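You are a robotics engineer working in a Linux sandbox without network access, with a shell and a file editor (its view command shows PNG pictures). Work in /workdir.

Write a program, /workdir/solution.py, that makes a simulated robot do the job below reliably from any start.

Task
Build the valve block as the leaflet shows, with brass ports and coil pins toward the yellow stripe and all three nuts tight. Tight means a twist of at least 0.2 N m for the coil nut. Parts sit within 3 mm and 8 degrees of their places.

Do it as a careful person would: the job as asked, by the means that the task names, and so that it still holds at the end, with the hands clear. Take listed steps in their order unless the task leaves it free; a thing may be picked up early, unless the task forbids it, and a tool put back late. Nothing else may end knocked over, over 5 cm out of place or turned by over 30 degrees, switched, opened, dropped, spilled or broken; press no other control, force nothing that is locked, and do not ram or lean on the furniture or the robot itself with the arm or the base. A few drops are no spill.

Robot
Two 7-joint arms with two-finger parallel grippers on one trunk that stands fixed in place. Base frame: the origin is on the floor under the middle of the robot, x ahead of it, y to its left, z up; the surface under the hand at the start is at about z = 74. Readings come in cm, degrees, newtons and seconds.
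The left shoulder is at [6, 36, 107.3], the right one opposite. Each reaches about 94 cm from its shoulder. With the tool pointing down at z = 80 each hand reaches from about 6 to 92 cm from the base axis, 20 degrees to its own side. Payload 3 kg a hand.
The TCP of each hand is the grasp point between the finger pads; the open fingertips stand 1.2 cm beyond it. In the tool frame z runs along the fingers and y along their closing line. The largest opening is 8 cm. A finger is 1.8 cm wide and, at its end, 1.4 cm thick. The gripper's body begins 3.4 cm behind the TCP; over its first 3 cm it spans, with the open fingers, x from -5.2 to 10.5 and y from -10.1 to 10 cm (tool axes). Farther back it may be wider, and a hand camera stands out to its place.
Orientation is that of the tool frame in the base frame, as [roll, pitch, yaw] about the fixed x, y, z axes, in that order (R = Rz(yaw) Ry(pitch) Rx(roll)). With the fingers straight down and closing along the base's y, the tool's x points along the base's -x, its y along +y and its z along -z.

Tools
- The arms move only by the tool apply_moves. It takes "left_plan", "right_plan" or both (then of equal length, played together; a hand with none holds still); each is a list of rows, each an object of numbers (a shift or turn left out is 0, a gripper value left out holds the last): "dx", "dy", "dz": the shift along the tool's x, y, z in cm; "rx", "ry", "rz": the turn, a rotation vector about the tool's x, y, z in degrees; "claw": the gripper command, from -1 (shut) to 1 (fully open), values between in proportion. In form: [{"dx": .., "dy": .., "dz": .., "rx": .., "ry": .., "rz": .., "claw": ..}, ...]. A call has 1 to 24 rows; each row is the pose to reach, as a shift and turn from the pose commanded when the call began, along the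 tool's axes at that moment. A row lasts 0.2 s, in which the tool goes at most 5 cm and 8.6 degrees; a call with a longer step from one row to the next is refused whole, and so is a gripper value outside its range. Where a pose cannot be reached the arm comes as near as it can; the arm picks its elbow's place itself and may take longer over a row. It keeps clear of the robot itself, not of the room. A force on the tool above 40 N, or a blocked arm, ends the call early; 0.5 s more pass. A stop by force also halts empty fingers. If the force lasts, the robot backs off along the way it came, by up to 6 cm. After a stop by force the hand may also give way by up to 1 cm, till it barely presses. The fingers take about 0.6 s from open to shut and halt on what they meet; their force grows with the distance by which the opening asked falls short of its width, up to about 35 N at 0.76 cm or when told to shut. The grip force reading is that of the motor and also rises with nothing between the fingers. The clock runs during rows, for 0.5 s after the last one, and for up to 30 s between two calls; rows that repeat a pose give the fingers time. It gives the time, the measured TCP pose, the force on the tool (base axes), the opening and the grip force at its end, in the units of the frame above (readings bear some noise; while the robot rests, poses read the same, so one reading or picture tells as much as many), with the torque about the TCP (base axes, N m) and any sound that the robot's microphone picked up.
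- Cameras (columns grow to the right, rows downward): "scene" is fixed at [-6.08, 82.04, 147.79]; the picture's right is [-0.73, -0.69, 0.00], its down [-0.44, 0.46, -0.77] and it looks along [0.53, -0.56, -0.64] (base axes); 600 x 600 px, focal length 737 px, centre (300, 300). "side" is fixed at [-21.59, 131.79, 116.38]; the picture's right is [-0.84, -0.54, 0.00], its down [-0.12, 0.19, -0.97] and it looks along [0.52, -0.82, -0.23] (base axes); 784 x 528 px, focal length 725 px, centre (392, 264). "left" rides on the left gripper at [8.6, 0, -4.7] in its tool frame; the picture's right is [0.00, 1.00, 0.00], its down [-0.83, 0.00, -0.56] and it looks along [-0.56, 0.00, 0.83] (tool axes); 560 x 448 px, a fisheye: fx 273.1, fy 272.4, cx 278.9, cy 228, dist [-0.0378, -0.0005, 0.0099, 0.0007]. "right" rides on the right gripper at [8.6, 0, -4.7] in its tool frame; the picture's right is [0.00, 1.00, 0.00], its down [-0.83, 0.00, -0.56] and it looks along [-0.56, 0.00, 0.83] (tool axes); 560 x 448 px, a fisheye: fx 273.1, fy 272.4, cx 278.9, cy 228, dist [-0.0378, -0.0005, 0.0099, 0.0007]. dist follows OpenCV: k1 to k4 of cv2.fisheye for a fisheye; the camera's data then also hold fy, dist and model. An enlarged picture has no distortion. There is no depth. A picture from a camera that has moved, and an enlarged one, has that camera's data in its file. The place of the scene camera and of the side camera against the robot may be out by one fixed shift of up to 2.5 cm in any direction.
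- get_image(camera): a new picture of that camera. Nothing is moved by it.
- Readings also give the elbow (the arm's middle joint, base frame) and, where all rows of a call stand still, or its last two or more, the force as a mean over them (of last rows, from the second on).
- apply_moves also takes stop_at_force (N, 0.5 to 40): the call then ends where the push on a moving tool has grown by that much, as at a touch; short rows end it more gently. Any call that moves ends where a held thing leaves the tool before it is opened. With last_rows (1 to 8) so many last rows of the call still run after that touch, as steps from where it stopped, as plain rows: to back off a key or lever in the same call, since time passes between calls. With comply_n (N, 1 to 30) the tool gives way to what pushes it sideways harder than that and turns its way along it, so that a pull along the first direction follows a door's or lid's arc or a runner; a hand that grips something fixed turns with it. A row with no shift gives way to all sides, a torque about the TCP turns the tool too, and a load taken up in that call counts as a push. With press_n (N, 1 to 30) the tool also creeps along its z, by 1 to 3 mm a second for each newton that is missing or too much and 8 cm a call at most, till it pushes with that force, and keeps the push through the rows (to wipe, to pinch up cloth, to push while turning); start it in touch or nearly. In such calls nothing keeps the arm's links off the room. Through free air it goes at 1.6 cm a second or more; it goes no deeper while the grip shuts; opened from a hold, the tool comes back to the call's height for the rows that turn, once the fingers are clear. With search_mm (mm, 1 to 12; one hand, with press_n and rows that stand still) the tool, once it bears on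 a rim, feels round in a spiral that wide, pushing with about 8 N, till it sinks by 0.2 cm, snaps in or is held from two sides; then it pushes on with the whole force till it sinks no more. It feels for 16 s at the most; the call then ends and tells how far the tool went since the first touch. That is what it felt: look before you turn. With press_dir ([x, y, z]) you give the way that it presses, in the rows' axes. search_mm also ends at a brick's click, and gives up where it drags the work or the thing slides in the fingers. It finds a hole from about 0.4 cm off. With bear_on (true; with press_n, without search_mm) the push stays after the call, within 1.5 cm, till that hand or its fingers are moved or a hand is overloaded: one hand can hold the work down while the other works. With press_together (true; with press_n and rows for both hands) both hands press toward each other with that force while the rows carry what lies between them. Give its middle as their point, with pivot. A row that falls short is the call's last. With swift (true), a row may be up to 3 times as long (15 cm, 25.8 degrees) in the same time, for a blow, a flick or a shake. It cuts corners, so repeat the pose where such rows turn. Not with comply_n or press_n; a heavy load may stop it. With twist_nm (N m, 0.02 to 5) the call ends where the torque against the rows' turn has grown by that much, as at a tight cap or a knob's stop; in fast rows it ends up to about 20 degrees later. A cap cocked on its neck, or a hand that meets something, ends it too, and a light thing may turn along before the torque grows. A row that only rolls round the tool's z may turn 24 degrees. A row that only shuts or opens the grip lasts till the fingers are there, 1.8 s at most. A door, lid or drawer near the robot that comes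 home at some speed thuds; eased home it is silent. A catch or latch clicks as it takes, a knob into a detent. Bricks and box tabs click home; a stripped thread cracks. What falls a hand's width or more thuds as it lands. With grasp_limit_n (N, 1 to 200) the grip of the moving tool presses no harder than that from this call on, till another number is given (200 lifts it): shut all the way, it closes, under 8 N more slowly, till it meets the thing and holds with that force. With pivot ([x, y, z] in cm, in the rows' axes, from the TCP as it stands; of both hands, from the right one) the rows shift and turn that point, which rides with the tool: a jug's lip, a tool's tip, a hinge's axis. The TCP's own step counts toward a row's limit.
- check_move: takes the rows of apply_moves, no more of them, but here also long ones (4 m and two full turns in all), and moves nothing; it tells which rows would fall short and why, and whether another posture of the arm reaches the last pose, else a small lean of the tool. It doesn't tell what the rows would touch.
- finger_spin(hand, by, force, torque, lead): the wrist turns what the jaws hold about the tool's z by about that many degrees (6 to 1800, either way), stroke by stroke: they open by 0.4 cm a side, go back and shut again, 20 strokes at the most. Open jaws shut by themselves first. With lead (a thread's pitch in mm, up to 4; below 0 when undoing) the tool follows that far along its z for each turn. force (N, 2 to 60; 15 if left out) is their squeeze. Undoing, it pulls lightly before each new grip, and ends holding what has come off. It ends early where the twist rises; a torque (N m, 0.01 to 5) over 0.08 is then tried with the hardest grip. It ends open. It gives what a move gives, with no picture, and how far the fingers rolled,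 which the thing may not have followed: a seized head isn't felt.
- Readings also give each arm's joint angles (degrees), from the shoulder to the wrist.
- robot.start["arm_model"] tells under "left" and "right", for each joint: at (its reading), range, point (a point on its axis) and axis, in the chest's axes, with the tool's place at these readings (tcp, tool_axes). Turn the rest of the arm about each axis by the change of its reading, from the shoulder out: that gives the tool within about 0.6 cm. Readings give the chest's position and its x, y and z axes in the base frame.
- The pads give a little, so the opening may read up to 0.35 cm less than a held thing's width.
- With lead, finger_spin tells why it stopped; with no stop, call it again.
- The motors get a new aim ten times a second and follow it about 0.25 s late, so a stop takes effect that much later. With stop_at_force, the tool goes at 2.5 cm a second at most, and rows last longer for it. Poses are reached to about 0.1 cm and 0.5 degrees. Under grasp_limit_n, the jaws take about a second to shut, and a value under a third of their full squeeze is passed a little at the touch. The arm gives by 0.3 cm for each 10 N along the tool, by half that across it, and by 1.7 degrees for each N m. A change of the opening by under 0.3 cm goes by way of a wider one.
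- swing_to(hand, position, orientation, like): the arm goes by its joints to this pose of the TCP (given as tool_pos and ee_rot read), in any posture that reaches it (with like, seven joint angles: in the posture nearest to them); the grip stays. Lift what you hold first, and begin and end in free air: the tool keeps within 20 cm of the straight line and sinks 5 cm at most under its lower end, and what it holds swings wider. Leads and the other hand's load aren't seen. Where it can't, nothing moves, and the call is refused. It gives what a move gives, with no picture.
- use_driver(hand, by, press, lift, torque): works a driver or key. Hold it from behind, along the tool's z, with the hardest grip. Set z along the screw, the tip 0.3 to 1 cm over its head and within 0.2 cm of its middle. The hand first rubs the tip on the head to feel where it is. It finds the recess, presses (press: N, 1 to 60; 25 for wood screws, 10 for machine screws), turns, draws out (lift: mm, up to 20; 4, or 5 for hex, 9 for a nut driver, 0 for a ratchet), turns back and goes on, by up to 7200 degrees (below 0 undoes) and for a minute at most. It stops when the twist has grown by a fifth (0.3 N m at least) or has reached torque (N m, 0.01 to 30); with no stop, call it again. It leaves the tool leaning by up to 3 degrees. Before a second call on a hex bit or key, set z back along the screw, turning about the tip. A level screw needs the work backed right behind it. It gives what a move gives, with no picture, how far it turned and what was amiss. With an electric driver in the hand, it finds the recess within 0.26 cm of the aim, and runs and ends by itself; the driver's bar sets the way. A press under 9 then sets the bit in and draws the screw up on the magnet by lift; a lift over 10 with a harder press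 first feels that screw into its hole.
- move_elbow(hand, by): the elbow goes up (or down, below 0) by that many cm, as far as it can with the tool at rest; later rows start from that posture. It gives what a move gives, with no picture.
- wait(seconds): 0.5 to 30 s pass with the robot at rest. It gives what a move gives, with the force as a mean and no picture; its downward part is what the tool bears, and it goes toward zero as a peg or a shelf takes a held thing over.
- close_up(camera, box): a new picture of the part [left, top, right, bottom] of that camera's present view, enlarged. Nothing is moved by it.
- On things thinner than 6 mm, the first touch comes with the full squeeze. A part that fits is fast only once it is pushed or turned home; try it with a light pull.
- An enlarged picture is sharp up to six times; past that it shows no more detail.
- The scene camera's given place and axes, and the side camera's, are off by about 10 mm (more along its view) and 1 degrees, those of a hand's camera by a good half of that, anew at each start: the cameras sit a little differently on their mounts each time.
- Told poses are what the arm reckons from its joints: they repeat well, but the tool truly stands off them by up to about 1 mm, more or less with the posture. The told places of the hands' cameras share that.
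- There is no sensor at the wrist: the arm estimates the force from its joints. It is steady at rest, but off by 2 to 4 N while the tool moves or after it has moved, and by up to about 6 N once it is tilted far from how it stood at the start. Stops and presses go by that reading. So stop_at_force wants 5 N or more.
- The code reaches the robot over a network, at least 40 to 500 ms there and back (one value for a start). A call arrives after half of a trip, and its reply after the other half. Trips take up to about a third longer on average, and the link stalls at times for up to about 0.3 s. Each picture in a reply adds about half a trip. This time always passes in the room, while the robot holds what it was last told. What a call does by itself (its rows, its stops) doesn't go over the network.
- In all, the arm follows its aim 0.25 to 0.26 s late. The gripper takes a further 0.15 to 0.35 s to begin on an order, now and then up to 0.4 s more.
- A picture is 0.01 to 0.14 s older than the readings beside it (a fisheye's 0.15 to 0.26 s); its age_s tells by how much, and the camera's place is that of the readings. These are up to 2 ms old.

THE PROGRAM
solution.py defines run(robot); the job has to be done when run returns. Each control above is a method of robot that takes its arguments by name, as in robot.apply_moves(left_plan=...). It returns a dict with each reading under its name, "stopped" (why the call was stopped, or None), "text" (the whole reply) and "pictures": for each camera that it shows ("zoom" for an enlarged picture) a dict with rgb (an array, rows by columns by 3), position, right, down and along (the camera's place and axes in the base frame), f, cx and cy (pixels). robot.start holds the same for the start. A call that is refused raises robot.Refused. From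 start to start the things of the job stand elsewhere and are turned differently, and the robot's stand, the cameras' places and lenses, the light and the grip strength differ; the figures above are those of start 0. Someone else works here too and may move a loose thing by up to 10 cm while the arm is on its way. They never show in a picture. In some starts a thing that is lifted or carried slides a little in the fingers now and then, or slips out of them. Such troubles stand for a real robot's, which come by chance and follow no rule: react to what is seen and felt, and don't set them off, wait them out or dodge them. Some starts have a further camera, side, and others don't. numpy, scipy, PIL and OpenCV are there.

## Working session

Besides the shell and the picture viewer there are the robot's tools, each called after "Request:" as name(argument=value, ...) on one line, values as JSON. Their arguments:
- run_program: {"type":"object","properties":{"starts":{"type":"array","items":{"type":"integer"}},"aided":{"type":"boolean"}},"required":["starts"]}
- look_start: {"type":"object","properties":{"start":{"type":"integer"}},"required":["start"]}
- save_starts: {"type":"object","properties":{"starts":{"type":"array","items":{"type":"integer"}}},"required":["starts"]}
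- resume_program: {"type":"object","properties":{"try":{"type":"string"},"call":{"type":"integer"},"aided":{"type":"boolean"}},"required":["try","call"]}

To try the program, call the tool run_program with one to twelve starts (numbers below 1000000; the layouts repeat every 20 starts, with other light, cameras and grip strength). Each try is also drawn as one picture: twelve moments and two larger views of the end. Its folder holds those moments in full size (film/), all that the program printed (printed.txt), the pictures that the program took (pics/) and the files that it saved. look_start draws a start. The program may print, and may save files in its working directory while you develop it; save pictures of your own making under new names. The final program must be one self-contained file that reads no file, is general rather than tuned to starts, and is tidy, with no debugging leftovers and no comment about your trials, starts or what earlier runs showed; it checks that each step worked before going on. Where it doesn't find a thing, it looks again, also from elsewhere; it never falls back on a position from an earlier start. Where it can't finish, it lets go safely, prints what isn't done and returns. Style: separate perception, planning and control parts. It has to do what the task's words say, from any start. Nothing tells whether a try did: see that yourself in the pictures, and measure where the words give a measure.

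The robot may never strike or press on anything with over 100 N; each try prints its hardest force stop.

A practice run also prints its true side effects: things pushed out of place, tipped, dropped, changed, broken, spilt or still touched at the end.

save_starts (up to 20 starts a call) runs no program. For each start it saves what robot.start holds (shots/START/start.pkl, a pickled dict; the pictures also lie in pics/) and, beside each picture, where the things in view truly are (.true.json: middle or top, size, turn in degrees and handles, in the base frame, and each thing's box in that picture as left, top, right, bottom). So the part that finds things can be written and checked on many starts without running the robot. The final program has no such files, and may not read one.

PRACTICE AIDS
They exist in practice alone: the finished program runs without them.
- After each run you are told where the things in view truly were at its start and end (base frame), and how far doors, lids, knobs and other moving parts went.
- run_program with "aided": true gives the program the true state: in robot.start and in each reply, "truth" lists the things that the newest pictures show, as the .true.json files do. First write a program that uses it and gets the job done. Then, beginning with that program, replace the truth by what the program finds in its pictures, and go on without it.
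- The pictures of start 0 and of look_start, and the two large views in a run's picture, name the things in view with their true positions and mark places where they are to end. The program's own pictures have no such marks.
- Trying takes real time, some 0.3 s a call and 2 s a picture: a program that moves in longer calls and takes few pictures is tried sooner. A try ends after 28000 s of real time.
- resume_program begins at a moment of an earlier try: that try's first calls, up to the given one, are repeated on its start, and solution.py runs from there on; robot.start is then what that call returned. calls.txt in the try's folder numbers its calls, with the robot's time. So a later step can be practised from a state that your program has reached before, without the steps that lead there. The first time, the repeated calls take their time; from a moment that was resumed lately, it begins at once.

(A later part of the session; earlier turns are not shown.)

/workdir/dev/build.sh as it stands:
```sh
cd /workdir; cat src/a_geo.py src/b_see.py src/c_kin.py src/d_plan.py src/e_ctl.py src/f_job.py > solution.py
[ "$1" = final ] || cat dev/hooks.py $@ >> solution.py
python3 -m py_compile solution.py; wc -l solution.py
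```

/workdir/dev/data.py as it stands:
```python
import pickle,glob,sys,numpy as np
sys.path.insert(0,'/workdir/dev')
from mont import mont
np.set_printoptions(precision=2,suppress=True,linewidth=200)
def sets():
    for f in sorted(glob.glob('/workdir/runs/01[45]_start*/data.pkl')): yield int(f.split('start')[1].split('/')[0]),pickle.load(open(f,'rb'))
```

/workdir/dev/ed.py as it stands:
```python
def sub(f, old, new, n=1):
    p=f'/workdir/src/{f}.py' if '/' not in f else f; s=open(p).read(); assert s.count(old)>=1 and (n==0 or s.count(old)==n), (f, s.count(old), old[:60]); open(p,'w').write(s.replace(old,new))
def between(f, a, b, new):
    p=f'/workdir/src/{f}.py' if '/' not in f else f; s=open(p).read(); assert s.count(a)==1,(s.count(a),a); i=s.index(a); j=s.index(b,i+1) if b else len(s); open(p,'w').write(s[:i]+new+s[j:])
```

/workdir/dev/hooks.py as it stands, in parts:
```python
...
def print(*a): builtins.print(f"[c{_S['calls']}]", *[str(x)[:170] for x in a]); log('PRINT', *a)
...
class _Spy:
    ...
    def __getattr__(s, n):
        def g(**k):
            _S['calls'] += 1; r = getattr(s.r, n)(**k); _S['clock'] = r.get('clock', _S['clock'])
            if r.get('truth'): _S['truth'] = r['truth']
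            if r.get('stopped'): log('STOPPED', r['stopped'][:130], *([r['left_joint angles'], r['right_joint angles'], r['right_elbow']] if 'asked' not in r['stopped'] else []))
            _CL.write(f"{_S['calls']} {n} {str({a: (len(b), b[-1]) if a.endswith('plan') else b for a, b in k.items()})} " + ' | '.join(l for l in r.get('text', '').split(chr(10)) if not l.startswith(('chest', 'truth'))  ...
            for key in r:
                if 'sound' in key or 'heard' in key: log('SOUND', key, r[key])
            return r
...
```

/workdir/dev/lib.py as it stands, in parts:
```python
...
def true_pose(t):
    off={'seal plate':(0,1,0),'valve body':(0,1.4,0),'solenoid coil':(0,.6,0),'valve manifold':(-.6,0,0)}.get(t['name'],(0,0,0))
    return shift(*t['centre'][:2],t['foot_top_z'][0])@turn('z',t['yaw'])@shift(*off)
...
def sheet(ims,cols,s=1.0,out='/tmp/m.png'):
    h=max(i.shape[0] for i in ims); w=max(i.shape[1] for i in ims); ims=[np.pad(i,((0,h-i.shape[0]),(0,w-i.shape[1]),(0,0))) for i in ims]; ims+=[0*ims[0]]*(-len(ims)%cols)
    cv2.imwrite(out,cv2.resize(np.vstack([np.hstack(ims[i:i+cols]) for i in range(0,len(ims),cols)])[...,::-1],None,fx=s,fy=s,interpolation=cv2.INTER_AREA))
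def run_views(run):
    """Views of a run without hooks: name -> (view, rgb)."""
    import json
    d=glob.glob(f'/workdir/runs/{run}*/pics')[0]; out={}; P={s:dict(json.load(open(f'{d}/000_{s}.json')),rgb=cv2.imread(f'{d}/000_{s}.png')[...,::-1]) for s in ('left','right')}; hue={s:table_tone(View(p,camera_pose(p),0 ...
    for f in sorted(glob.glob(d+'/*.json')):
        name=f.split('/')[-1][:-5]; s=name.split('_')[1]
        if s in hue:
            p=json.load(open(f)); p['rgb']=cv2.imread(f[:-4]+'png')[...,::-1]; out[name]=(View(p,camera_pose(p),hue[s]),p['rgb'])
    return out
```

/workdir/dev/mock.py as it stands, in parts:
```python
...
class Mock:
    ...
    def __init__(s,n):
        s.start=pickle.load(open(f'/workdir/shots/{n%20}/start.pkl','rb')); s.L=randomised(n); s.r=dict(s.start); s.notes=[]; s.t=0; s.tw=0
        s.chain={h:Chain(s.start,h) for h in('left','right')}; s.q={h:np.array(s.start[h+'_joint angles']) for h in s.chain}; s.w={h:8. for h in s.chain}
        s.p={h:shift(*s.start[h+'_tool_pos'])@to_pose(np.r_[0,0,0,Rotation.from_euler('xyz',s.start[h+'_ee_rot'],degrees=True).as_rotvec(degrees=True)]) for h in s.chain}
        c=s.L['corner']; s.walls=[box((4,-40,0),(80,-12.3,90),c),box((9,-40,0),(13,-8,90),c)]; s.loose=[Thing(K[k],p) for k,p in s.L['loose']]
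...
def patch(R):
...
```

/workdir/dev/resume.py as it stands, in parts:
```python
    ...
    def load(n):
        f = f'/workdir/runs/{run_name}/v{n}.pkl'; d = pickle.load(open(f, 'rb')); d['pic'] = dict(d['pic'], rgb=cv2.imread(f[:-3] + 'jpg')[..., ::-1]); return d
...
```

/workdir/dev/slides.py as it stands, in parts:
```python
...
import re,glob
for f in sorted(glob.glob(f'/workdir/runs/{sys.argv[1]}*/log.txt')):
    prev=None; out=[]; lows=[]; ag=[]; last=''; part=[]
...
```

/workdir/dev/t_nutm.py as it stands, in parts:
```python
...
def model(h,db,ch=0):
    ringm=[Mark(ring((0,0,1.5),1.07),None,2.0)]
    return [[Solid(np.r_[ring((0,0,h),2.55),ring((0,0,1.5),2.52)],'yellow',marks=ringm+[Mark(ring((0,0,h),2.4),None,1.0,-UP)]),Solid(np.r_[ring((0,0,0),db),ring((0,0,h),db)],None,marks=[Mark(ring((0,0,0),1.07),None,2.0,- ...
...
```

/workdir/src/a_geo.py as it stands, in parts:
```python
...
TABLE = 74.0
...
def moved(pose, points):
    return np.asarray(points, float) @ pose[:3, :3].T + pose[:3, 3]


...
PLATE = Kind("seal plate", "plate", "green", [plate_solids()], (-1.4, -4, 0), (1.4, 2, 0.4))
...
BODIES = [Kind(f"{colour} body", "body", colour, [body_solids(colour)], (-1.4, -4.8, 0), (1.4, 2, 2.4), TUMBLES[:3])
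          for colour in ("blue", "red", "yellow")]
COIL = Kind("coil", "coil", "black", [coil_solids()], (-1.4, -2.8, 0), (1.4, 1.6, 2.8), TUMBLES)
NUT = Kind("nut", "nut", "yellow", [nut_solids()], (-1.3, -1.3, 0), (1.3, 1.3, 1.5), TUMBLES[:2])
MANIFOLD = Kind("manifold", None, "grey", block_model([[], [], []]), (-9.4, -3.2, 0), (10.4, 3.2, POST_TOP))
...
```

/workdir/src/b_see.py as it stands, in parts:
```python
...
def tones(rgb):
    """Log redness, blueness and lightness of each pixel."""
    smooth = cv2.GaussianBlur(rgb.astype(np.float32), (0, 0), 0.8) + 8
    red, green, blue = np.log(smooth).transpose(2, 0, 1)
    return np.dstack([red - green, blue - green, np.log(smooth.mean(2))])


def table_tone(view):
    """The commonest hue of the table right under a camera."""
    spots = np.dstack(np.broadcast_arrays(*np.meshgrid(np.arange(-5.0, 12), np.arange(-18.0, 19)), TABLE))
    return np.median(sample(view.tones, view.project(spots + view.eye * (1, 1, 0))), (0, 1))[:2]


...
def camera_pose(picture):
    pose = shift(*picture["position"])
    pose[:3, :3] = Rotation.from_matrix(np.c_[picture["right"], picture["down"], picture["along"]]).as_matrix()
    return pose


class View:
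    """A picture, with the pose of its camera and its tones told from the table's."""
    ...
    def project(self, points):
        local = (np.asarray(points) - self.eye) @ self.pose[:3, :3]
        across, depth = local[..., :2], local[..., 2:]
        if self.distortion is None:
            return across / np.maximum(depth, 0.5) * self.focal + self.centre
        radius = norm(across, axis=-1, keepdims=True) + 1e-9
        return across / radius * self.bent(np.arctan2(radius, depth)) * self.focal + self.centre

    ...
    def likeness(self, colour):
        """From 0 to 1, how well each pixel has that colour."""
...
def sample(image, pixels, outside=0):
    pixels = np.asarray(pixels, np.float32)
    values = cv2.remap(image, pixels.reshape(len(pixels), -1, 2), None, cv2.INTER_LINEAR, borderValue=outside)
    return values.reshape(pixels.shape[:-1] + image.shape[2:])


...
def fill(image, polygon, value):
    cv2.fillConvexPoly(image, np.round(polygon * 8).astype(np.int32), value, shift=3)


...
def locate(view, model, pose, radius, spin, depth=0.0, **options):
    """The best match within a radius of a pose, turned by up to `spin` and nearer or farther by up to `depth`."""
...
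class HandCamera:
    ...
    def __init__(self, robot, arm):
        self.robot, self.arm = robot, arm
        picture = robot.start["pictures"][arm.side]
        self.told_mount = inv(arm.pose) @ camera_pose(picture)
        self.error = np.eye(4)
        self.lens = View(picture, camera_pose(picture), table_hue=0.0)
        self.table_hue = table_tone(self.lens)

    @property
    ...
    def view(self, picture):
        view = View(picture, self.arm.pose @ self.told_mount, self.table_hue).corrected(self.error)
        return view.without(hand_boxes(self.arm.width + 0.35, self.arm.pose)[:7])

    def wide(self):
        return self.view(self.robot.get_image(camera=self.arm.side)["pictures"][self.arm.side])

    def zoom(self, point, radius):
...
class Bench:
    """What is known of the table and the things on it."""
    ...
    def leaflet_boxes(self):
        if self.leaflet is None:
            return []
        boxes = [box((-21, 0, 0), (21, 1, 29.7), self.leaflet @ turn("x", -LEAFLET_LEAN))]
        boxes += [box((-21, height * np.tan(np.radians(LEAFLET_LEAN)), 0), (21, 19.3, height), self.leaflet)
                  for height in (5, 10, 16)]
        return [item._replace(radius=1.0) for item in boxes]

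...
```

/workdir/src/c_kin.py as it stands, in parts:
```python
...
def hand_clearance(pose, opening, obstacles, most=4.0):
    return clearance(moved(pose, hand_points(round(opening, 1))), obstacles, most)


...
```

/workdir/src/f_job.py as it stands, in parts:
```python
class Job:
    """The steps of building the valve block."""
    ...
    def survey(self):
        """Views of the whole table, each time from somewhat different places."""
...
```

Request:
save_starts(starts=[159,160,161,162,163,164,165,166,167,168,169,170,171,172,173,174,175,176,177,178])

```text
shots/159: start.pkl, pics/000_scene.true.json, pics/000_right.true.json, pics/000_left.true.json, pics/000_side.true.json
shots/160: start.pkl, pics/000_scene.true.json, pics/000_right.true.json, pics/000_left.true.json, pics/000_side.true.json
shots/161: start.pkl, pics/000_scene.true.json, pics/000_right.true.json, pics/000_left.true.json, pics/000_side.true.json
shots/162: start.pkl, pics/000_scene.true.json, pics/000_right.true.json, pics/000_left.true.json, pics/000_side.true.json
shots/163: start.pkl, pics/000_scene.true.json, pics/000_right.true.json, pics/000_left.true.json, pics/000_side.true.json
shots/164: start.pkl, pics/000_scene.true.json, pics/000_right.true.json, pics/000_left.true.json, pics/000_side.true.json
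shots/165: start.pkl, pics/000_scene.true.json, pics/000_right.true.json, pics/000_left.true.json, pics/000_side.true.json
shots/166: start.pkl, pics/000_scene.true.json, pics/000_right.true.json, pics/000_left.true.json, pics/000_side.true.json
shots/167: start.pkl, pics/000_scene.true.json, pics/000_right.true.json, pics/000_left.true.json, pics/000_side.true.json
shots/168: start.pkl, pics/000_scene.true.json, pics/000_right.true.json, pics/000_left.true.json, pics/000_side.true.json
shots/169: start.pkl, pics/000_scene.true.json, pics/000_right.true.json, pics/000_left.true.json, pics/000_side.true.json
shots/170: start.pkl, pics/000_scene.true.json, pics/000_right.true.json, pics/000_left.true.json, pics/000_side.true.json
shots/171: start.pkl, pics/000_scene.true.json, pics/000_right.true.json, pics/000_left.true.json, pics/000_side.true.json
shots/172: start.pkl, pics/000_scene.true.json, pics/000_right.true.json, pics/000_left.true.json, pics/000_side.true.json
shots/173: start.pkl, pics/000_scene.true.json, pics/000_right.true.json, pics/000_left.true.json, pics/000_side.true.json
shots/174: start.pkl, pics/000_scene.true.json, pics/000_right.true.json, pics/000_left.true.json, pics/000_side.true.json
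shots/175: start.pkl, pics/000_scene.true.json, pics/000_right.true.json, pics/000_left.true.json, pics/000_side.true.json
shots/176: start.pkl, pics/000_scene.true.json, pics/000_right.true.json, pics/000_left.true.json, pics/000_side.true.json
shots/177: start.pkl, pics/000_scene.true.json, pics/000_right.true.json, pics/000_left.true.json, pics/000_side.true.json
shots/178: start.pkl, pics/000_scene.true.json, pics/000_right.true.json, pics/000_left.true.json, pics/000_side.true.json
```

Request:
save_starts(starts=[179,180,181,182,183,184,185,186,187,188,189,190,191,192,193,194,195,196,197,198])

```text
shots/179: start.pkl, pics/000_scene.true.json, pics/000_right.true.json, pics/000_left.true.json, pics/000_side.true.json
shots/180: start.pkl, pics/000_scene.true.json, pics/000_right.true.json, pics/000_left.true.json, pics/000_side.true.json
shots/181: start.pkl, pics/000_scene.true.json, pics/000_right.true.json, pics/000_left.true.json, pics/000_side.true.json
shots/182: start.pkl, pics/000_scene.true.json, pics/000_right.true.json, pics/000_left.true.json, pics/000_side.true.json
shots/183: start.pkl, pics/000_scene.true.json, pics/000_right.true.json, pics/000_left.true.json, pics/000_side.true.json
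shots/184: start.pkl, pics/000_scene.true.json, pics/000_right.true.json, pics/000_left.true.json, pics/000_side.true.json
shots/185: start.pkl, pics/000_scene.true.json, pics/000_right.true.json, pics/000_left.true.json, pics/000_side.true.json
shots/186: start.pkl, pics/000_scene.true.json, pics/000_right.true.json, pics/000_left.true.json, pics/000_side.true.json
shots/187: start.pkl, pics/000_scene.true.json, pics/000_right.true.json, pics/000_left.true.json, pics/000_side.true.json
shots/188: start.pkl, pics/000_scene.true.json, pics/000_right.true.json, pics/000_left.true.json, pics/000_side.true.json
shots/189: start.pkl, pics/000_scene.true.json, pics/000_right.true.json, pics/000_left.true.json, pics/000_side.true.json
shots/190: start.pkl, pics/000_scene.true.json, pics/000_right.true.json, pics/000_left.true.json, pics/000_side.true.json
shots/191: start.pkl, pics/000_scene.true.json, pics/000_right.true.json, pics/000_left.true.json, pics/000_side.true.json
shots/192: start.pkl, pics/000_scene.true.json, pics/000_right.true.json, pics/000_left.true.json, pics/000_side.true.json
shots/193: start.pkl, pics/000_scene.true.json, pics/000_right.true.json, pics/000_left.true.json, pics/000_side.true.json
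shots/194: start.pkl, pics/000_scene.true.json, pics/000_right.true.json, pics/000_left.true.json, pics/000_side.true.json
shots/195: start.pkl, pics/000_scene.true.json, pics/000_right.true.json, pics/000_left.true.json, pics/000_side.true.json
shots/196: start.pkl, pics/000_scene.true.json, pics/000_right.true.json, pics/000_left.true.json, pics/000_side.true.json
shots/197: start.pkl, pics/000_scene.true.json, pics/000_right.true.json, pics/000_left.true.json, pics/000_side.true.json
shots/198: start.pkl, pics/000_scene.true.json, pics/000_right.true.json, pics/000_left.true.json, pics/000_side.true.json
```

```bash
cd /workdir/dev; cat > t_light.py <<'E'
import os; os.environ['OPENBLAS_NUM_THREADS']='1'
from lib import *
import json
cv2.setNumThreads(1)
def old(rgb):
    p=tones(rgb).reshape(-1,3); p=p[p[:,0]-p[:,1]>.08]; h=np.median(p[:,:2],0)
    for _ in range(5): h=np.median(p[norm(p[:,:2]-h,axis=1)<.06,:2],0)
    return h
KK={'seal plate':[PLATE],'valve body':BODIES,'solenoid coil':[COIL],'coil nut':[NUT],'valve manifold':[MANIFOLD]}
R=[]
dirs=sorted(glob.glob('/workdir/shots/*/pics'))
for d in dirs[int(sys.argv[1])::2]:
    for s in ('left','right'):
        p=dict(json.load(open(f'{d}/000_{s}.json')),rgb=cv2.imread(f'{d}/000_{s}.png')[...,::-1]); lens=View(p,camera_pose(p),0.); hue=table_tone(lens); v=View(p,camera_pose(p),hue)
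        spots=np.dstack(np.broadcast_arrays(*np.meshgrid(np.arange(-5.,12,.5),np.arange(-18.,19,.5)),TABLE))+v.eye*(1,1,0); px=v.project(spots)
        g=p['rgb'].astype('f4'); noise=np.median(abs(sample(g-cv2.GaussianBlur(g,(0,0),1.5),np.round(px))))
        r=dict(start=int(d.split('/')[-2]),side=s,hue=hue,dold=norm(hue-old(p['rgb'])),bright=np.median(sample(g,px)),noise=noise,cover=(sample(v.likeness('table').astype('f4'),px)>.5).mean(),inview=((px>0).all(2)&(px<(560,448)).all(2)).mean(),eye=v.eye,things=[])
        for t in json.load(open(f'{d}/000_{s}.true.json'))['things']:
            b=t.get('box')
            if t['name'] in KK and b[0]>60 and b[1]>3 and b[2]<500 and b[3]<250:
                m=max(((locate(v,k.model,true_pose(t),2.5,0,colour=k.colour),k) for k in KK[t['name']]),key=lambda x:x[0].quality)
                mask=np.zeros(v.hidden.shape,'u1'); fill(mask,cv2.convexHull(v.project(moved(m[0].pose,m[1].model[0][0].points)).astype('f4'))[:,0],1); mask=cv2.erode(mask,None)
                r['things'].append((m[1].name,m[0].quality,np.median(v.tones[mask>0],0)))
        R.append(r)
pickle.dump(R,open(f'/tmp/L{sys.argv[1]}.pkl','wb'))
E
time (python3 t_light.py 0 & python3 t_light.py 1; wait); cat > t_light2.py <<'E'
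import pickle,numpy as np
np.set_printoptions(precision=2,suppress=True,linewidth=200)
R=sum([pickle.load(open(f'/tmp/L{i}.pkl','rb')) for i in (0,1)],[])
nm=lambda r:f"{r['start']}{r['side'][0]}"
def ext(name,f,k=5):
    S=sorted(R,key=f); print(name,*[f'{nm(r)}:{f(r):.2f}' for r in S[:k]],f'.. {f(S[len(S)//2]):.2f} ..',*[f'{nm(r)}:{f(r):.2f}' for r in S[-k:]])
ext('red',lambda r:r['hue'][0]); ext('blue',lambda r:r['hue'][1])
for k in ('dold','bright','noise','cover','inview'): ext(k,lambda r:r[k])
ext('relnoise',lambda r:100*r['noise']/r['bright'])
print(np.min([r['eye'] for r in R],0),np.max([r['eye'] for r in R],0))
for n in sorted({t[0] for r in R for t in r['things']}):
    T=sorted([(t[1],nm(r),t[2]) for r in R for t in r['things'] if t[0]==n],key=lambda x:x[0]); A=np.array([t[2] for t in T])
    print(n,len(T),*[f'{b}:{a:.2f}' for a,b,_ in T[:5]],f'med {T[len(T)//2][0]:.2f}','tones',A.min(0),np.median(A,0),A.max(0))
E
python3 t_light2.py
```

```text
Traceback (most recent call last):
  File "/workdir/dev/t_light.py", line 20, in <module>
    if t['name'] in KK and b[0]>60 and b[1]>3 and b[2]<500 and b[3]<250:
                           ~^^^
TypeError: 'NoneType' object is not subscriptable
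Traceback (most recent call last):
  File "/workdir/dev/t_light.py", line 20, in <module>
    if t['name'] in KK and b[0]>60 and b[1]>3 and b[2]<500 and b[3]<250:
                           ~^^^
TypeError: 'NoneType' object is not subscriptable

real	0m4.353s
user	0m4.763s
sys	0m0.911s
Traceback (most recent call last):
  File "/workdir/dev/t_light2.py", line 3, in <module>
    R=sum([pickle.load(open(f'/tmp/L{i}.pkl','rb')) for i in (0,1)],[])
                       ~~~~^^^^^^^^^^^^^^^^^^^^^^^
FileNotFoundError: [Errno 2] No such file or directory: '/tmp/L0.pkl'
```

```bash
cd /workdir/dev; sed -i "s/in KK and b\[0\]/in KK and b and b[0]/" t_light.py; time (python3 t_light.py 0 & python3 t_light.py 1; wait); python3 t_light2.py
```

```text
red 173l:-0.09 12r:-0.08 165l:-0.03 197l:0.01 148r:0.01 .. 0.10 .. 101l:0.17 102l:0.18 104l:0.22 1001r:0.27 179l:0.29
blue 179l:-0.31 1001r:-0.29 102l:-0.28 147l:-0.26 182r:-0.25 .. -0.18 .. 166l:-0.12 144l:-0.11 18r:-0.10 12r:0.07 173l:0.14
dold 133r:0.00 102r:0.00 158r:0.00 120r:0.00 182r:0.00 .. 0.00 .. 112r:0.10 178l:0.13 1001r:0.14 12r:0.29 173l:0.30
bright 12r:50.45 108l:62.28 169r:68.28 173l:69.07 162l:73.35 .. 97.96 .. 178r:147.00 172r:148.61 137r:151.05 107r:151.44 185r:159.03
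noise 123r:0.43 170r:0.45 114r:0.45 163r:0.45 138r:0.45 .. 0.84 .. 114l:1.65 171l:1.72 189l:1.81 127l:1.81 3l:1.86
cover 173l:0.02 112r:0.07 12r:0.15 169r:0.52 109r:0.53 .. 0.80 .. 0r:0.99 11r:0.99 131r:0.99 163r:0.99 104l:0.99
inview 0l:1.00 0r:1.00 10l:1.00 10r:1.00 1001l:1.00 .. 1.00 .. 5r:1.00 7l:1.00 7r:1.00 9l:1.00 9r:1.00
relnoise 178r:0.31 163r:0.35 127r:0.39 155r:0.40 136r:0.41 .. 0.88 .. 116l:1.89 0l:1.92 127l:1.93 129r:1.97 189l:2.30
[ 25.39 -45.48 103.36] [ 59.56  34.53 114.37]
blue body 73 193r:0.32 134l:0.34 188l:0.41 148l:0.42 140l:0.43 med 0.54 tones [-0.58  0.49 -0.9 ] [-0.5   0.6  -0.69] [-0.35  0.64 -0.02]
coil 360 173l:0.00 12r:0.00 153r:0.41 116l:0.42 13r:0.43 med 0.65 tones [-0.11 -0.12 -1.48] [-0.06  0.13 -0.97] [ 0.08  0.21 -0.03]
manifold 78 173l:0.00 103r:0.64 140l:0.65 146r:0.66 186l:0.67 med 0.77 tones [-0.09 -0.1  -0.35] [-0.08  0.16 -0.16] [0.03 0.17 0.07]
nut 343 2r:0.38 171r:0.49 116l:0.54 173l:0.54 12r:0.56 med 0.79 tones [-0.06 -0.72 -0.85] [ 0.09 -0.47 -0.52] [ 0.25 -0.16  0.53]
red body 73 134l:0.40 117r:0.44 190l:0.50 116l:0.52 154l:0.53 med 0.65 tones [ 0.65  0.01 -1.01] [ 0.89  0.11 -0.8 ] [ 0.97  0.14 -0.36]
seal plate 203 134l:0.52 111l:0.56 128l:0.56 139l:0.56 195l:0.56 med 0.71 tones [-0.78 -0.49 -0.75] [-0.65 -0.2  -0.49] [-0.48 -0.14 -0.09]
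yellow body 81 116l:0.61 117r:0.61 148l:0.63 1r:0.64 176l:0.65 med 0.74 tones [ 0.13 -0.74 -0.71] [ 0.16 -0.62 -0.47] [ 0.19 -0.56  0.05]
real	1m48.709s
user	2m56.015s
sys	0m32.193s
```

```bash
cd /workdir/dev; cat > e1.py <<'E'
from ed import *
sub('b_see','np.meshgrid(np.arange(-5.0, 12), np.arange(-18.0, 19))','np.meshgrid(np.arange(-4.0, 26), np.arange(-22.0, 23))')
sub('b_see','"""The commonest hue of the table right under a camera."""','"""The commonest hue round the spot under a camera that is over the table."""')
sub('b_see','''        self.table_hue = table_tone(self.lens)
''','''        self.table_hue = None
''')
sub('b_see','''        return self.view(self.robot.get_image(camera=self.arm.side)["pictures"][self.arm.side])
''','''        """The whole view. The first one, taken over the table, tells this camera's colour cast."""
        picture = self.robot.get_image(camera=self.arm.side)["pictures"][self.arm.side]
        if self.table_hue is None:
            self.table_hue = table_tone(View(picture, camera_pose(picture), table_hue=0.0))
        return self.view(picture)
''')
sub('/workdir/dev/lib.py',"P={s:dict(json.load(open(f'{d}/000_{s}.json')),rgb=cv2.imread(f'{d}/000_{s}.png')[...,::-1]) for s in ('left','right')}","F={s:sorted(glob.glob(f'{d}/*_{s}.json'),key=lambda f:int(f.split('/')[-1].split('_')[0]))[1] for s in ('left','right')}; P={s:dict(json.load(open(f)),rgb=cv2.imread(f[:-4]+'png')[...,::-1]) for s,f in F.items()}")
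E
python3 e1.py; cat > t_a.py <<'E'
from lib import *
import json
out=[]
for d in sorted(glob.glob('/workdir/runs/02[0678]*/pics')):
    for s in ('left','right'):
        f=sorted([f for f in glob.glob(f'{d}/*_{s}.json')],key=lambda f:int(f.split('/')[-1].split('_')[0]))[1]; p=dict(json.load(open(f)),rgb=cv2.imread(f[:-4]+'png')[...,::-1])
        hue=table_tone(View(p,camera_pose(p),0.)); v=View(p,camera_pose(p),hue)
        spots=np.dstack(np.broadcast_arrays(*np.meshgrid(np.arange(-4.,26,.5),np.arange(-22.,23,.5)),TABLE))+v.eye*(1,1,0)
        out.append(((sample(v.likeness('table').astype('f4'),v.project(spots))>.5).mean().round(2),d.split('/')[-2],s))
print(len(out),sorted(out)[:4])
E
python3 t_a.py; cat mock.py
```

```text
64 [(np.float64(0.58), '020_start33', 'left'), (np.float64(0.62), '020_start33', 'right'), (np.float64(0.77), '028_start1006', 'left'), (np.float64(0.79), '020_start40', 'left')]
import os; os.environ['OPENBLAS_NUM_THREADS']='1'
from layouts import *
for f in ('a_geo','b_see','c_kin','d_plan','e_ctl','f_job'): exec(compile(open(f'/workdir/src/{f}.py').read(),f'/workdir/src/{f}.py','exec'))
K={k.name:k for k in (PLATE,*BODIES,COIL,NUT)}
def randomised(n):
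    L=layout(n%20); L['corner'][0,3]=min(L['corner'][0,3],min(p[0,3] for _,p in L['loose'])-3)
    if n<20: return L
    r=np.random.default_rng(n); J=lambda p,d,a: shift(*(p[:2,3]+r.uniform(-d,d,2)),p[2,3])@turn('z',heading(p[:3,0])+r.uniform(-a,a))
    plates=[Thing(PLATE,p).box() for k,p in L['loose'] if k=='seal plate']
    while True:
        lf,m=J(L['leaflet'],3,5),J(L['manifold'],4,180); M=Thing(MANIFOLD,m).box()
        if dist(M,lbox(lf))>4 and m[0,3]<63 and all(dist(b,M)>4 and dist(b,lbox(lf))>4 for b in plates): break
    L['leaflet'],L['manifold']=lf,m; out=[]; placed=plates+[lbox(lf),rbox(L['rest'])]
    for k,p in L['loose']:
        i=0
        while k!='seal plate':
            i+=1; q=J(p,5+i/20,180); b=Thing(K[k],q).box()
            if dist(b,M)>1.5 and all(dist(b,o)>2.5 for o in placed) and (q-L['corner'])[:2,3].min()>3.5 and min(norm(q[:2,3]-(6,s)) for s in(36,-36))<84: p=q; placed.append(b); break
        out.append((k,p))
    L['loose']=out; return L
class Dummy:
    def without(s,b,**k): return s
    def corrected(s,e): return s
class Mock:
    class Refused(Exception): pass
    def __init__(s,n):
        s.start=pickle.load(open(f'/workdir/shots/{n%20}/start.pkl','rb')); s.L=randomised(n); s.r=dict(s.start); s.notes=[]; s.t=0; s.tw=0
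        s.chain={h:Chain(s.start,h) for h in('left','right')}; s.q={h:np.array(s.start[h+'_joint angles']) for h in s.chain}; s.w={h:8. for h in s.chain}
        s.p={h:shift(*s.start[h+'_tool_pos'])@to_pose(np.r_[0,0,0,Rotation.from_euler('xyz',s.start[h+'_ee_rot'],degrees=True).as_rotvec(degrees=True)]) for h in s.chain}
        c=s.L['corner']; s.walls=[box((4,-40,0),(80,-12.3,90),c),box((9,-40,0),(13,-8,90),c)]; s.loose=[Thing(K[k],p) for k,p in s.L['loose']]
    def note(s,x):
        x=f'{x}@{sum(map(len,s.job.bench.stacks))}'
        if x not in s.notes: s.notes.append(x)
    def reply(s,stopped=None):
        for h in s.chain: s.r.update({h+'_tool_pos':s.p[h][:3,3],h+'_ee_rot':Rotation.from_matrix(s.p[h][:3,:3]).as_euler('xyz',degrees=True),h+'_joint angles':s.q[h],h+'_width':s.w[h]})
        s.t+=1; return dict(s.r,stopped=stopped)
    def check(s,h):
        c,q=s.chain[h],s.q[h]; o='left' if h=='right' else 'right'
        if (q<c.low).any() or (q>c.high).any(): s.note(f'LIMIT{h[0]}{np.argmax((q<c.low)|(q>c.high))+1}')
        if h=='right' and (clearance(c.forearm(q),s.walls)<5.6 or hand_clearance(s.p[h],s.w[h],s.walls)<=0): s.note('WALL')
        if clearance(c.forearm(q),s.job.bench.leaflet_boxes())<5 or hand_clearance(s.p[h],s.w[h],s.job.bench.leaflet_boxes())<-.01: s.note('LEAFLET')
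        B=arm_boxes(s.chain[o],s.q[o],s.p[o],s.w[o])
        if clearance(c.forearm(q),B)<6 or hand_clearance(s.p[h],s.w[h],B)<1: s.note('ARMS')
    def apply_moves(s,left_plan=None,right_plan=None,stop_at_force=None,twist_nm=None,**k):
        h,rows=('left',left_plan) if left_plan else ('right',right_plan); p0=s.p[h]; assert len(rows)<=24
        for i,row in enumerate(rows):
            p=p0@to_pose(np.array([row.get(a,0) for a in('dx','dy','dz','rx','ry','rz')])); v=to_vector(inv(s.p[h])@p); s.t+=.2
            if norm(v[:3])>5 or norm(v[3:])>(24 if norm(v[:5])<1e-3 else 8.6): raise s.Refused(f'step {v}')
            if stop_at_force and 0<v[2]<.07 and len(rows)>9 and i==len(rows)-8: return s.reply('force')
            if twist_nm and twist_nm<.5:
                s.tw+=v[5]
                if s.tw>440: return s.reply('the torque grew')
            elif twist_nm: s.tw=0
            q=s.chain[h].solve(p,s.q[h])
            if q is None: s.note('REACH'); break
            s.p[h],s.q[h]=p,q
            if norm(v)>1: s.check(h)
            if 'claw' in row: s.w[h]=(row['claw']+1)*4 or (2.7 if (len(rows)==1 or norm(v)<1e-3) and p[2,3]<86 and s.w[h]>0 else 0); s.t+=1
        return s.reply()
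    def swing_to(s,hand,position,orientation,like): s.q[hand]=np.array(like); s.check(hand); s.t+=.7; return s.reply()
    def move_elbow(s,hand,by): return s.reply()
    def wait(s,seconds): return s.reply()
def patch(R):
    L=R.L; G=globals()
    HandCamera.wide=lambda s:Dummy(); HandCamera.zoom=lambda s,*a:Dummy()
    def fx(b,v): b.leaflet,b.manifold=L['leaflet'],L['manifold']
    def fp(b,v,held=()):
        if not any(b.stacks) and not b.loose: b.loose=R.loose
        x,y=L['corner'][:2,3]; b.bare_spots=np.array([(i,j,74.) for i in np.arange(x+7,80,3) for j in np.arange(y+7,55,3) if clearance(np.array([[i,j,74.]]),[rbox(L['rest'])])>7])
        b.rest=b.rest or rest_under([t for t in b.loose if t.kind is PLATE])
    G['table_map']=lambda v:(lambda g:(g,(g[...,0]>=L['corner'][0,3])&(g[...,1]>=L['corner'][1,3])))(np.dstack(np.broadcast_arrays(*np.meshgrid(np.arange(15.0, 90), np.arange(-60.0, 65)), TABLE)))
    Bench.find_fixtures=fx; Bench.find_parts=fp; Bench.sight_manifold=lambda *a:None; Bench.sight_part=lambda *a:None
    Bench.sight_on_post=lambda b,v,k,s:(shift(z=.2) if k is NUT else np.eye(4)) if not R.visiting else None
    G.update(find_leaflet=lambda v:L['leaflet'],read_leaflet=lambda *a:BODIES,sight_bare_manifold=lambda v,p:Fit(1,p),calibrate=lambda s,m,p:(np.eye(4),Fit(1,p)),sight_in_hand=lambda v,k,h,p:p)
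_vs=Job.visit_station
def vs(j,*a):
    j.robot.visiting=True
    try: return _vs(j,*a)
    finally: j.robot.visiting=False
Job.visit_station=vs
_tt=Job.hold_and_turn
def tt(j,p,s): j.robot.info.append(f'{p.turner.side[0]}{p.stroke:.0f}'+('n' if p.opening else 'c')+'/'*int(abs(p.grip[2,0])>.01)); return _tt(j,p,s)
Job.hold_and_turn=tt
_sd=Job.set_down
def sd(j,a,*p): j.robot.info.append('R'+a.load.kind.layer[0]); return _sd(j,a,*p)
Job.set_down=sd
_ji=Job.__init__
def ji(j,r): r.job=j; _ji(j,r)
Job.__init__=ji
import builtins
if os.environ.get('TIGHT'):
    def _fit(j,kind,station):
        j.bench.stacks[station].append(kind); j.bench.loose=[]
    Job.fit=_fit; Job.calibrate=lambda j,a:np.eye(4)
def one(n):
    R=Mock(n); R.visiting=False; R.info=[]; patch(R); t=time.time(); globals()['print']=lambda x:R.note(x[:70])
    run(R); globals()['print']=builtins.print
    print(n,'ok' if len(R.job.tight)==3 else 'FAILED',*R.info,f'{R.t:.0f}/{time.time()-t:.0f}s',*R.notes,flush=True); return R
if __name__=='__main__':
    for n in eval(sys.argv[1]): one(n)
```

```bash
cd /workdir/dev; cat > t_start.py <<'E'
from mock import *
import mock
ns=sorted(int(d.split('/')[-1]) for d in glob.glob('/workdir/shots/*'))
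seen=set()
for n in ns:
    R=Mock(n%20); st=pickle.load(open(f'/workdir/shots/{n}/start.pkl','rb'))
    key=(n%20,tuple(np.round(np.r_[st['left_tool_pos'],st['right_tool_pos']]/2).astype(int)))
    d=max(norm(np.array(st[h+'_tool_pos'])-R.start[h+'_tool_pos']) for h in ('left','right'))
    if d>1 or n<20: print(n,round(d,1),st['left_tool_pos'],st['right_tool_pos'],st['chest position'],list(st['pictures']))
print(np.ptp([pickle.load(open(f'/workdir/shots/{n}/start.pkl','rb'))['chest position'] for n in ns],axis=0))
E
python3 t_start.py | head -40
```

```text
0 0.0 [61.23, 25.85, 108.88] [54.65, -17.54, 103.85] [-0.0, 0.01, 107.29] ['scene', 'right', 'left', 'side']
1 0.0 [48.24, 24.59, 107.37] [46.27, -23.17, 108.81] [0.0, -0.02, 107.3] ['scene', 'right', 'left', 'side']
2 0.0 [58.52, 34.41, 106.41] [62.91, -23.58, 100.87] [-0.0, -0.01, 107.29] ['scene', 'right', 'left', 'side']
3 0.0 [46.78, 27.2, 104.09] [62.14, -24.05, 100.33] [-0.0, 0.0, 107.31] ['scene', 'right', 'left', 'side']
4 0.0 [62.76, 17.43, 107.82] [44.39, -25.84, 102.75] [-0.01, -0.01, 107.31] ['scene', 'right', 'left', 'side']
5 0.0 [60.69, 25.99, 107.65] [61.26, -28.37, 100.26] [0.01, -0.0, 107.29] ['scene', 'right', 'left', 'side']
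6 0.0 [51.34, 32.01, 106.03] [62.31, -22.52, 106.52] [-0.01, 0.01, 107.29] ['scene', 'right', 'left', 'side']
7 0.0 [66.68, 20.95, 105.6] [48.69, -28.38, 105.04] [0.01, -0.0, 107.28] ['scene', 'right', 'left', 'side']
8 0.0 [68.14, 14.91, 102.28] [48.4, -21.85, 105.37] [0.0, 0.01, 107.3] ['scene', 'right', 'left', 'side']
9 0.0 [59.3, -2.16, 101.29] [48.2, -43.36, 101.19] [-0.01, -0.01, 107.31] ['scene', 'right', 'left', 'side']
10 0.0 [65.49, 13.28, 102.33] [48.2, -33.07, 105.31] [-0.02, 0.02, 107.29] ['scene', 'right', 'left', 'side']
11 0.0 [61.87, 26.08, 102.5] [65.57, -21.72, 100.04] [-0.01, 0.02, 107.3] ['scene', 'right', 'left', 'side']
12 0.0 [62.39, 3.52, 101.84] [34.01, -34.63, 107.7] [0.01, -0.0, 107.3] ['scene', 'right', 'left', 'side']
13 0.0 [61.74, 22.96, 99.47] [59.9, -25.33, 106.25] [0.0, 0.01, 107.3] ['scene', 'right', 'left', 'side']
14 0.0 [62.47, 19.85, 107.82] [49.54, -24.09, 102.1] [0.01, 0.02, 107.29] ['scene', 'right', 'left', 'side']
15 0.0 [56.63, 21.95, 106.35] [56.59, -31.15, 101.85] [-0.0, 0.01, 107.29] ['scene', 'right', 'left', 'side']
16 0.0 [60.08, 27.79, 108.83] [54.74, -27.53, 103.84] [0.01, 0.02, 107.29] ['scene', 'right', 'left', 'side']
17 0.0 [61.82, 29.13, 104.63] [55.51, -16.97, 105.46] [0.01, 0.01, 107.3] ['scene', 'right', 'left', 'side']
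18 0.0 [47.92, 7.68, 101.5] [54.8, -36.77, 100.55] [0.01, 0.01, 107.29] ['scene', 'right', 'left', 'side']
19 0.0 [61.72, 32.64, 99.57] [59.16, -32.22, 99.49] [-0.02, -0.0, 107.32] ['scene', 'right', 'left', 'side']
100 10.1 [61.97, 20.99, 107.35] [53.28, -27.45, 104.93] [0.01, -0.0, 107.3] ['scene', 'right', 'left', 'side']
101 17.6 [63.98, 21.67, 100.09] [56.12, -21.79, 100.14] [-0.0, -0.02, 107.32] ['scene', 'right', 'left', 'side']
102 14.4 [51.76, 25.61, 109.23] [48.87, -20.45, 100.97] [0.01, -0.02, 107.32] ['scene', 'right', 'left', 'side']
103 17.9 [59.84, 28.92, 99.97] [52.06, -11.81, 108.71] [0.0, 0.0, 107.31] ['scene', 'right', 'left', 'side']
104 5.8 [66.15, 17.39, 103.13] [48.96, -24.91, 100.39] [-0.01, 0.01, 107.29] ['scene', 'right', 'left', 'side']
105 13.6 [47.7, 21.87, 107.71] [51.47, -19.95, 100.18] [0.0, -0.01, 107.29] ['scene', 'right', 'left', 'side']
106 8.5 [59.22, 32.07, 102.89] [59.61, -19.41, 101.38] [-0.01, 0.0, 107.31] ['scene', 'right', 'left', 'side']
107 9.5 [59.89, 27.17, 103.1] [49.79, -25.07, 103.42] [0.02, -0.0, 107.31] ['scene', 'right', 'left', 'side']
108 9.6 [58.96, 15.32, 105.14] [51.38, -26.65, 106.97] [0.01, -0.0, 107.3] ['scene', 'right', 'left', 'side']
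109 7.0 [53.99, 2.38, 101.19] [42.36, -45.24, 100.14] [0.02, -0.01, 107.3] ['scene', 'right', 'left', 'side']
110 10.3 [55.43, 11.56, 100.72] [44.55, -40.98, 109.49] [0.0, -0.0, 107.31] ['scene', 'right', 'left', 'side']
111 10.1 [59.85, 20.55, 103.9] [56.91, -26.72, 101.3] [-0.0, 0.02, 107.3] ['scene', 'right', 'left', 'side']
112 15.2 [48.0, 7.37, 99.05] [37.81, -37.76, 105.5] [0.0, -0.01, 107.3] ['scene', 'right', 'left', 'side']
113 11.6 [53.57, 28.0, 105.9] [64.03, -20.1, 100.46] [0.01, -0.0, 107.3] ['scene', 'right', 'left', 'side']
114 17.2 [58.38, 21.59, 100.17] [65.3, -21.08, 108.31] [-0.0, -0.0, 107.31] ['scene', 'right', 'left', 'side']
115 6.2 [58.31, 25.7, 104.65] [61.7, -27.69, 101.33] [-0.0, 0.02, 107.3] ['scene', 'right', 'left', 'side']
116 8.1 [58.5, 26.23, 101.69] [61.33, -30.47, 107.54] [-0.01, -0.0, 107.29] ['scene', 'right', 'left', 'side']
117 5.9 [62.05, 24.21, 101.33] [55.18, -17.29, 107.46] [0.0, -0.0, 107.29] ['scene', 'right', 'left', 'side']
118 15.8 [57.61, 10.82, 106.69] [42.22, -32.18, 108.91] [-0.01, 0.02, 107.29] ['scene', 'right', 'left', 'side']
119 17.2 [47.38, 23.07, 99.08] [60.67, -29.31, 104.73] [-0.01, 0.01, 107.3] ['scene', 'right', 'left', 'side']
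```

```bash
cd /workdir/dev; ls ../runs/028_start1002/film; cat > ends.py <<'E'
from lib import *
ims=[]
for d in sorted(glob.glob(f'/workdir/runs/{sys.argv[1]}*')):
    F=sorted(glob.glob(d+'/pics/*zoom*.png'),key=lambda f:int(f.split('/')[-1].split('_')[0]))
    if F:
        im=cv2.resize(cv2.imread(F[-3])[::-1,::-1,::-1],(400,400)); im=np.clip(im*(120/np.median(im))**.7,0,255).astype('u1'); cv2.putText(im,d.split('start')[1],(4,390),0,.8,(255,255,255),2); ims.append(im)
sheet(ims,4,.9)
E
python3 ends.py 028; ls ../runs/028_start1002/pics | tail -3
```

```text
00_0s.png
01_42s.png
02_118s.png
03_150s.png
04_218s.png
05_309s.png
06_438s.png
07_609s.png
08_839s.png
09_981s.png
10_1148s.png
11_1276s.png
588_zoom.png
644_zoom.json
644_zoom.png
```

View /tmp/m.png

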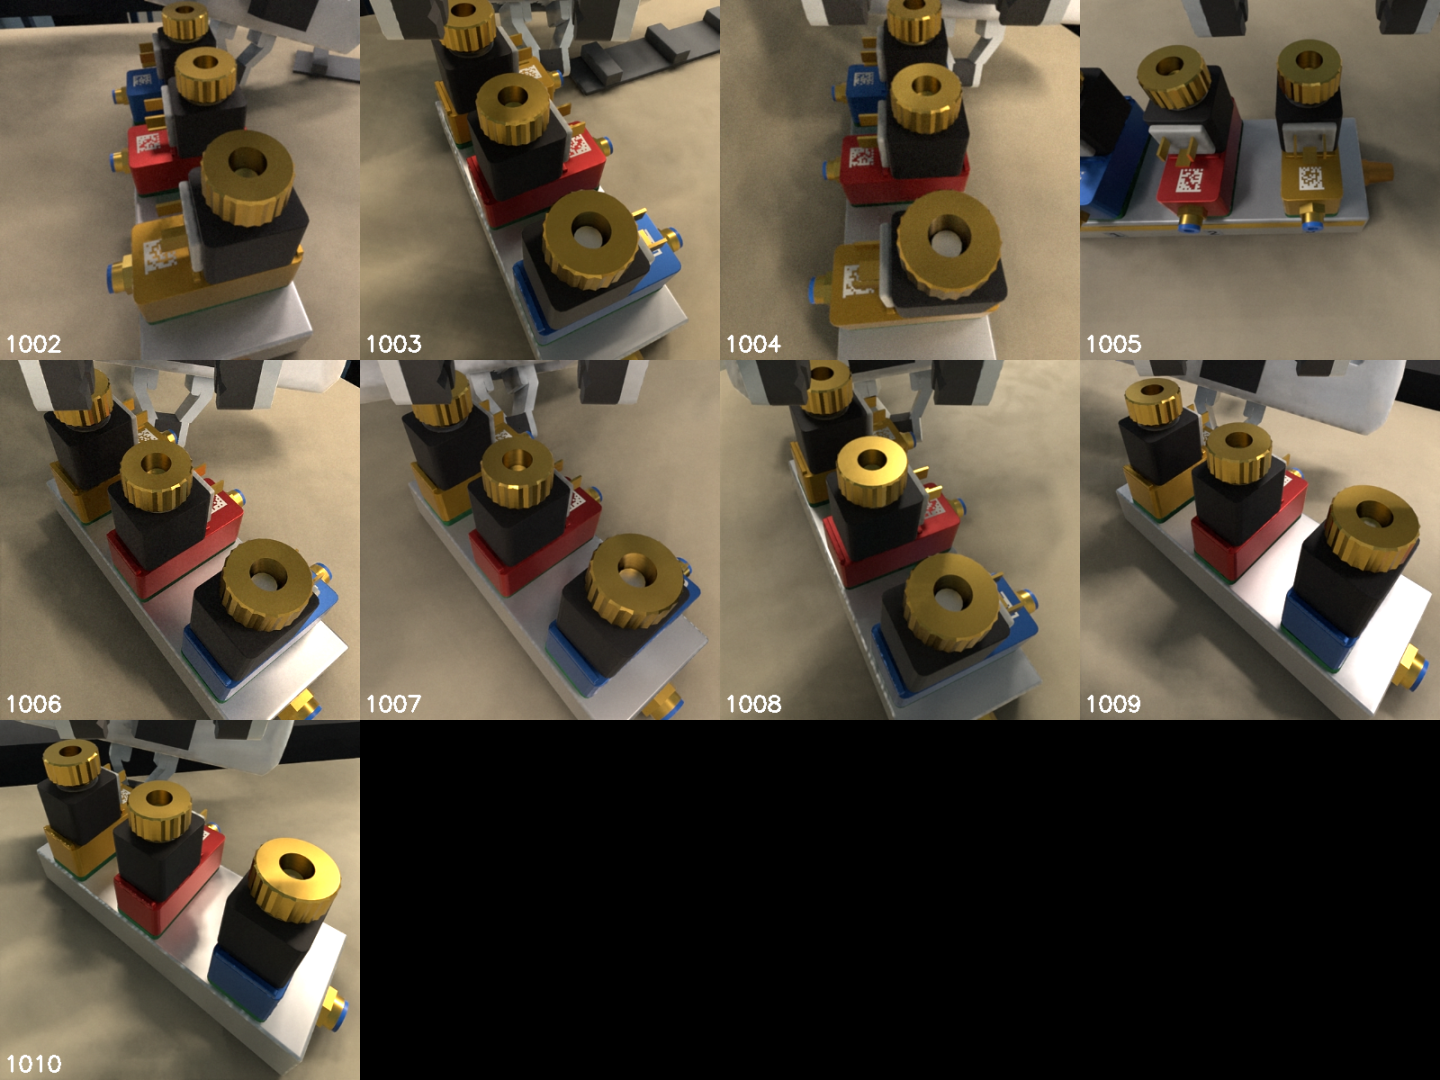

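```bash
cd /workdir/dev; python3 - <<'E'
from ed import *
sub('/workdir/dev/mock.py',"def __init__(s,n):\n        s.start=pickle.load(open(f'/workdir/shots/{n%20}/start.pkl','rb'))","def __init__(s,n,shot=None):\n        s.start=pickle.load(open(f'/workdir/shots/{n%20 if shot is None else shot}/start.pkl','rb'))")
E
cat > t_start.py <<'E'
from mock import *
ns=sorted(int(d.split('/')[-1]) for d in glob.glob('/workdir/shots/*'))
for n in ns:
    R=Mock(n%20,n); R.visiting=False; R.info=[]; patch(R); j=Job(R)
    real=Bench(); real.leaflet=R.L['leaflet']; chk=R.check; least=[9]
    def check(h):
        chk(h); least[0]=min(least[0],hand_clearance(R.p[h],R.w[h],real.leaflet_boxes(),9))
    R.check=check
    try: j.survey()
    except Exception as e: R.notes.append(repr(e))
    if R.notes or least[0]<4: print(n,R.notes,round(least[0],1),R.start['left_tool_pos'],R.start['right_tool_pos'],R.start['right_joint angles'])
print(len(ns))
E
time python3 t_start.py
```

```text
120
real	0m29.041s
user	0m28.561s
sys	0m0.376s
```

```bash
cd /workdir/dev; cat > t_a.py <<'E'
from lib import *
sheet([cv2.imread(f'/workdir/shots/{n}/pics/000_{s}.png')[::-1,::-1,::-1][150:] for n,s in ((134,'left'),(193,'right'),(153,'right'),(116,'left'),(185,'right'),(189,'left'))],3,.85)
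E
python3 t_a.py
```

```text
(no output)
```

View /tmp/m.png

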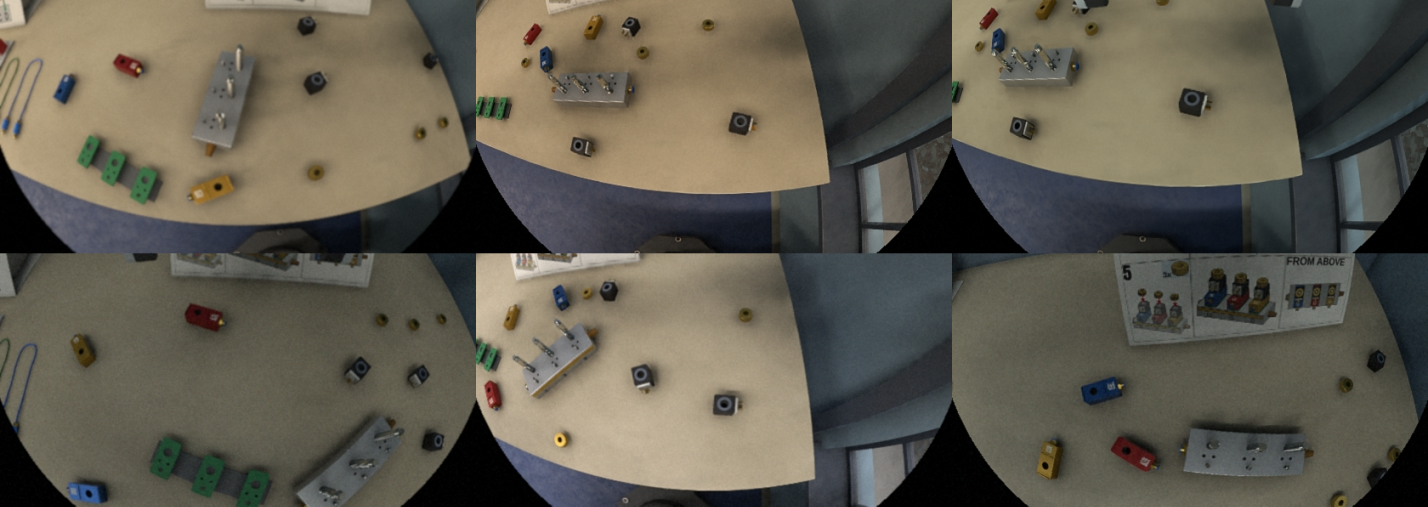

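```bash
cd /workdir; sh dev/build.sh
```

```text
2084 solution.py
```

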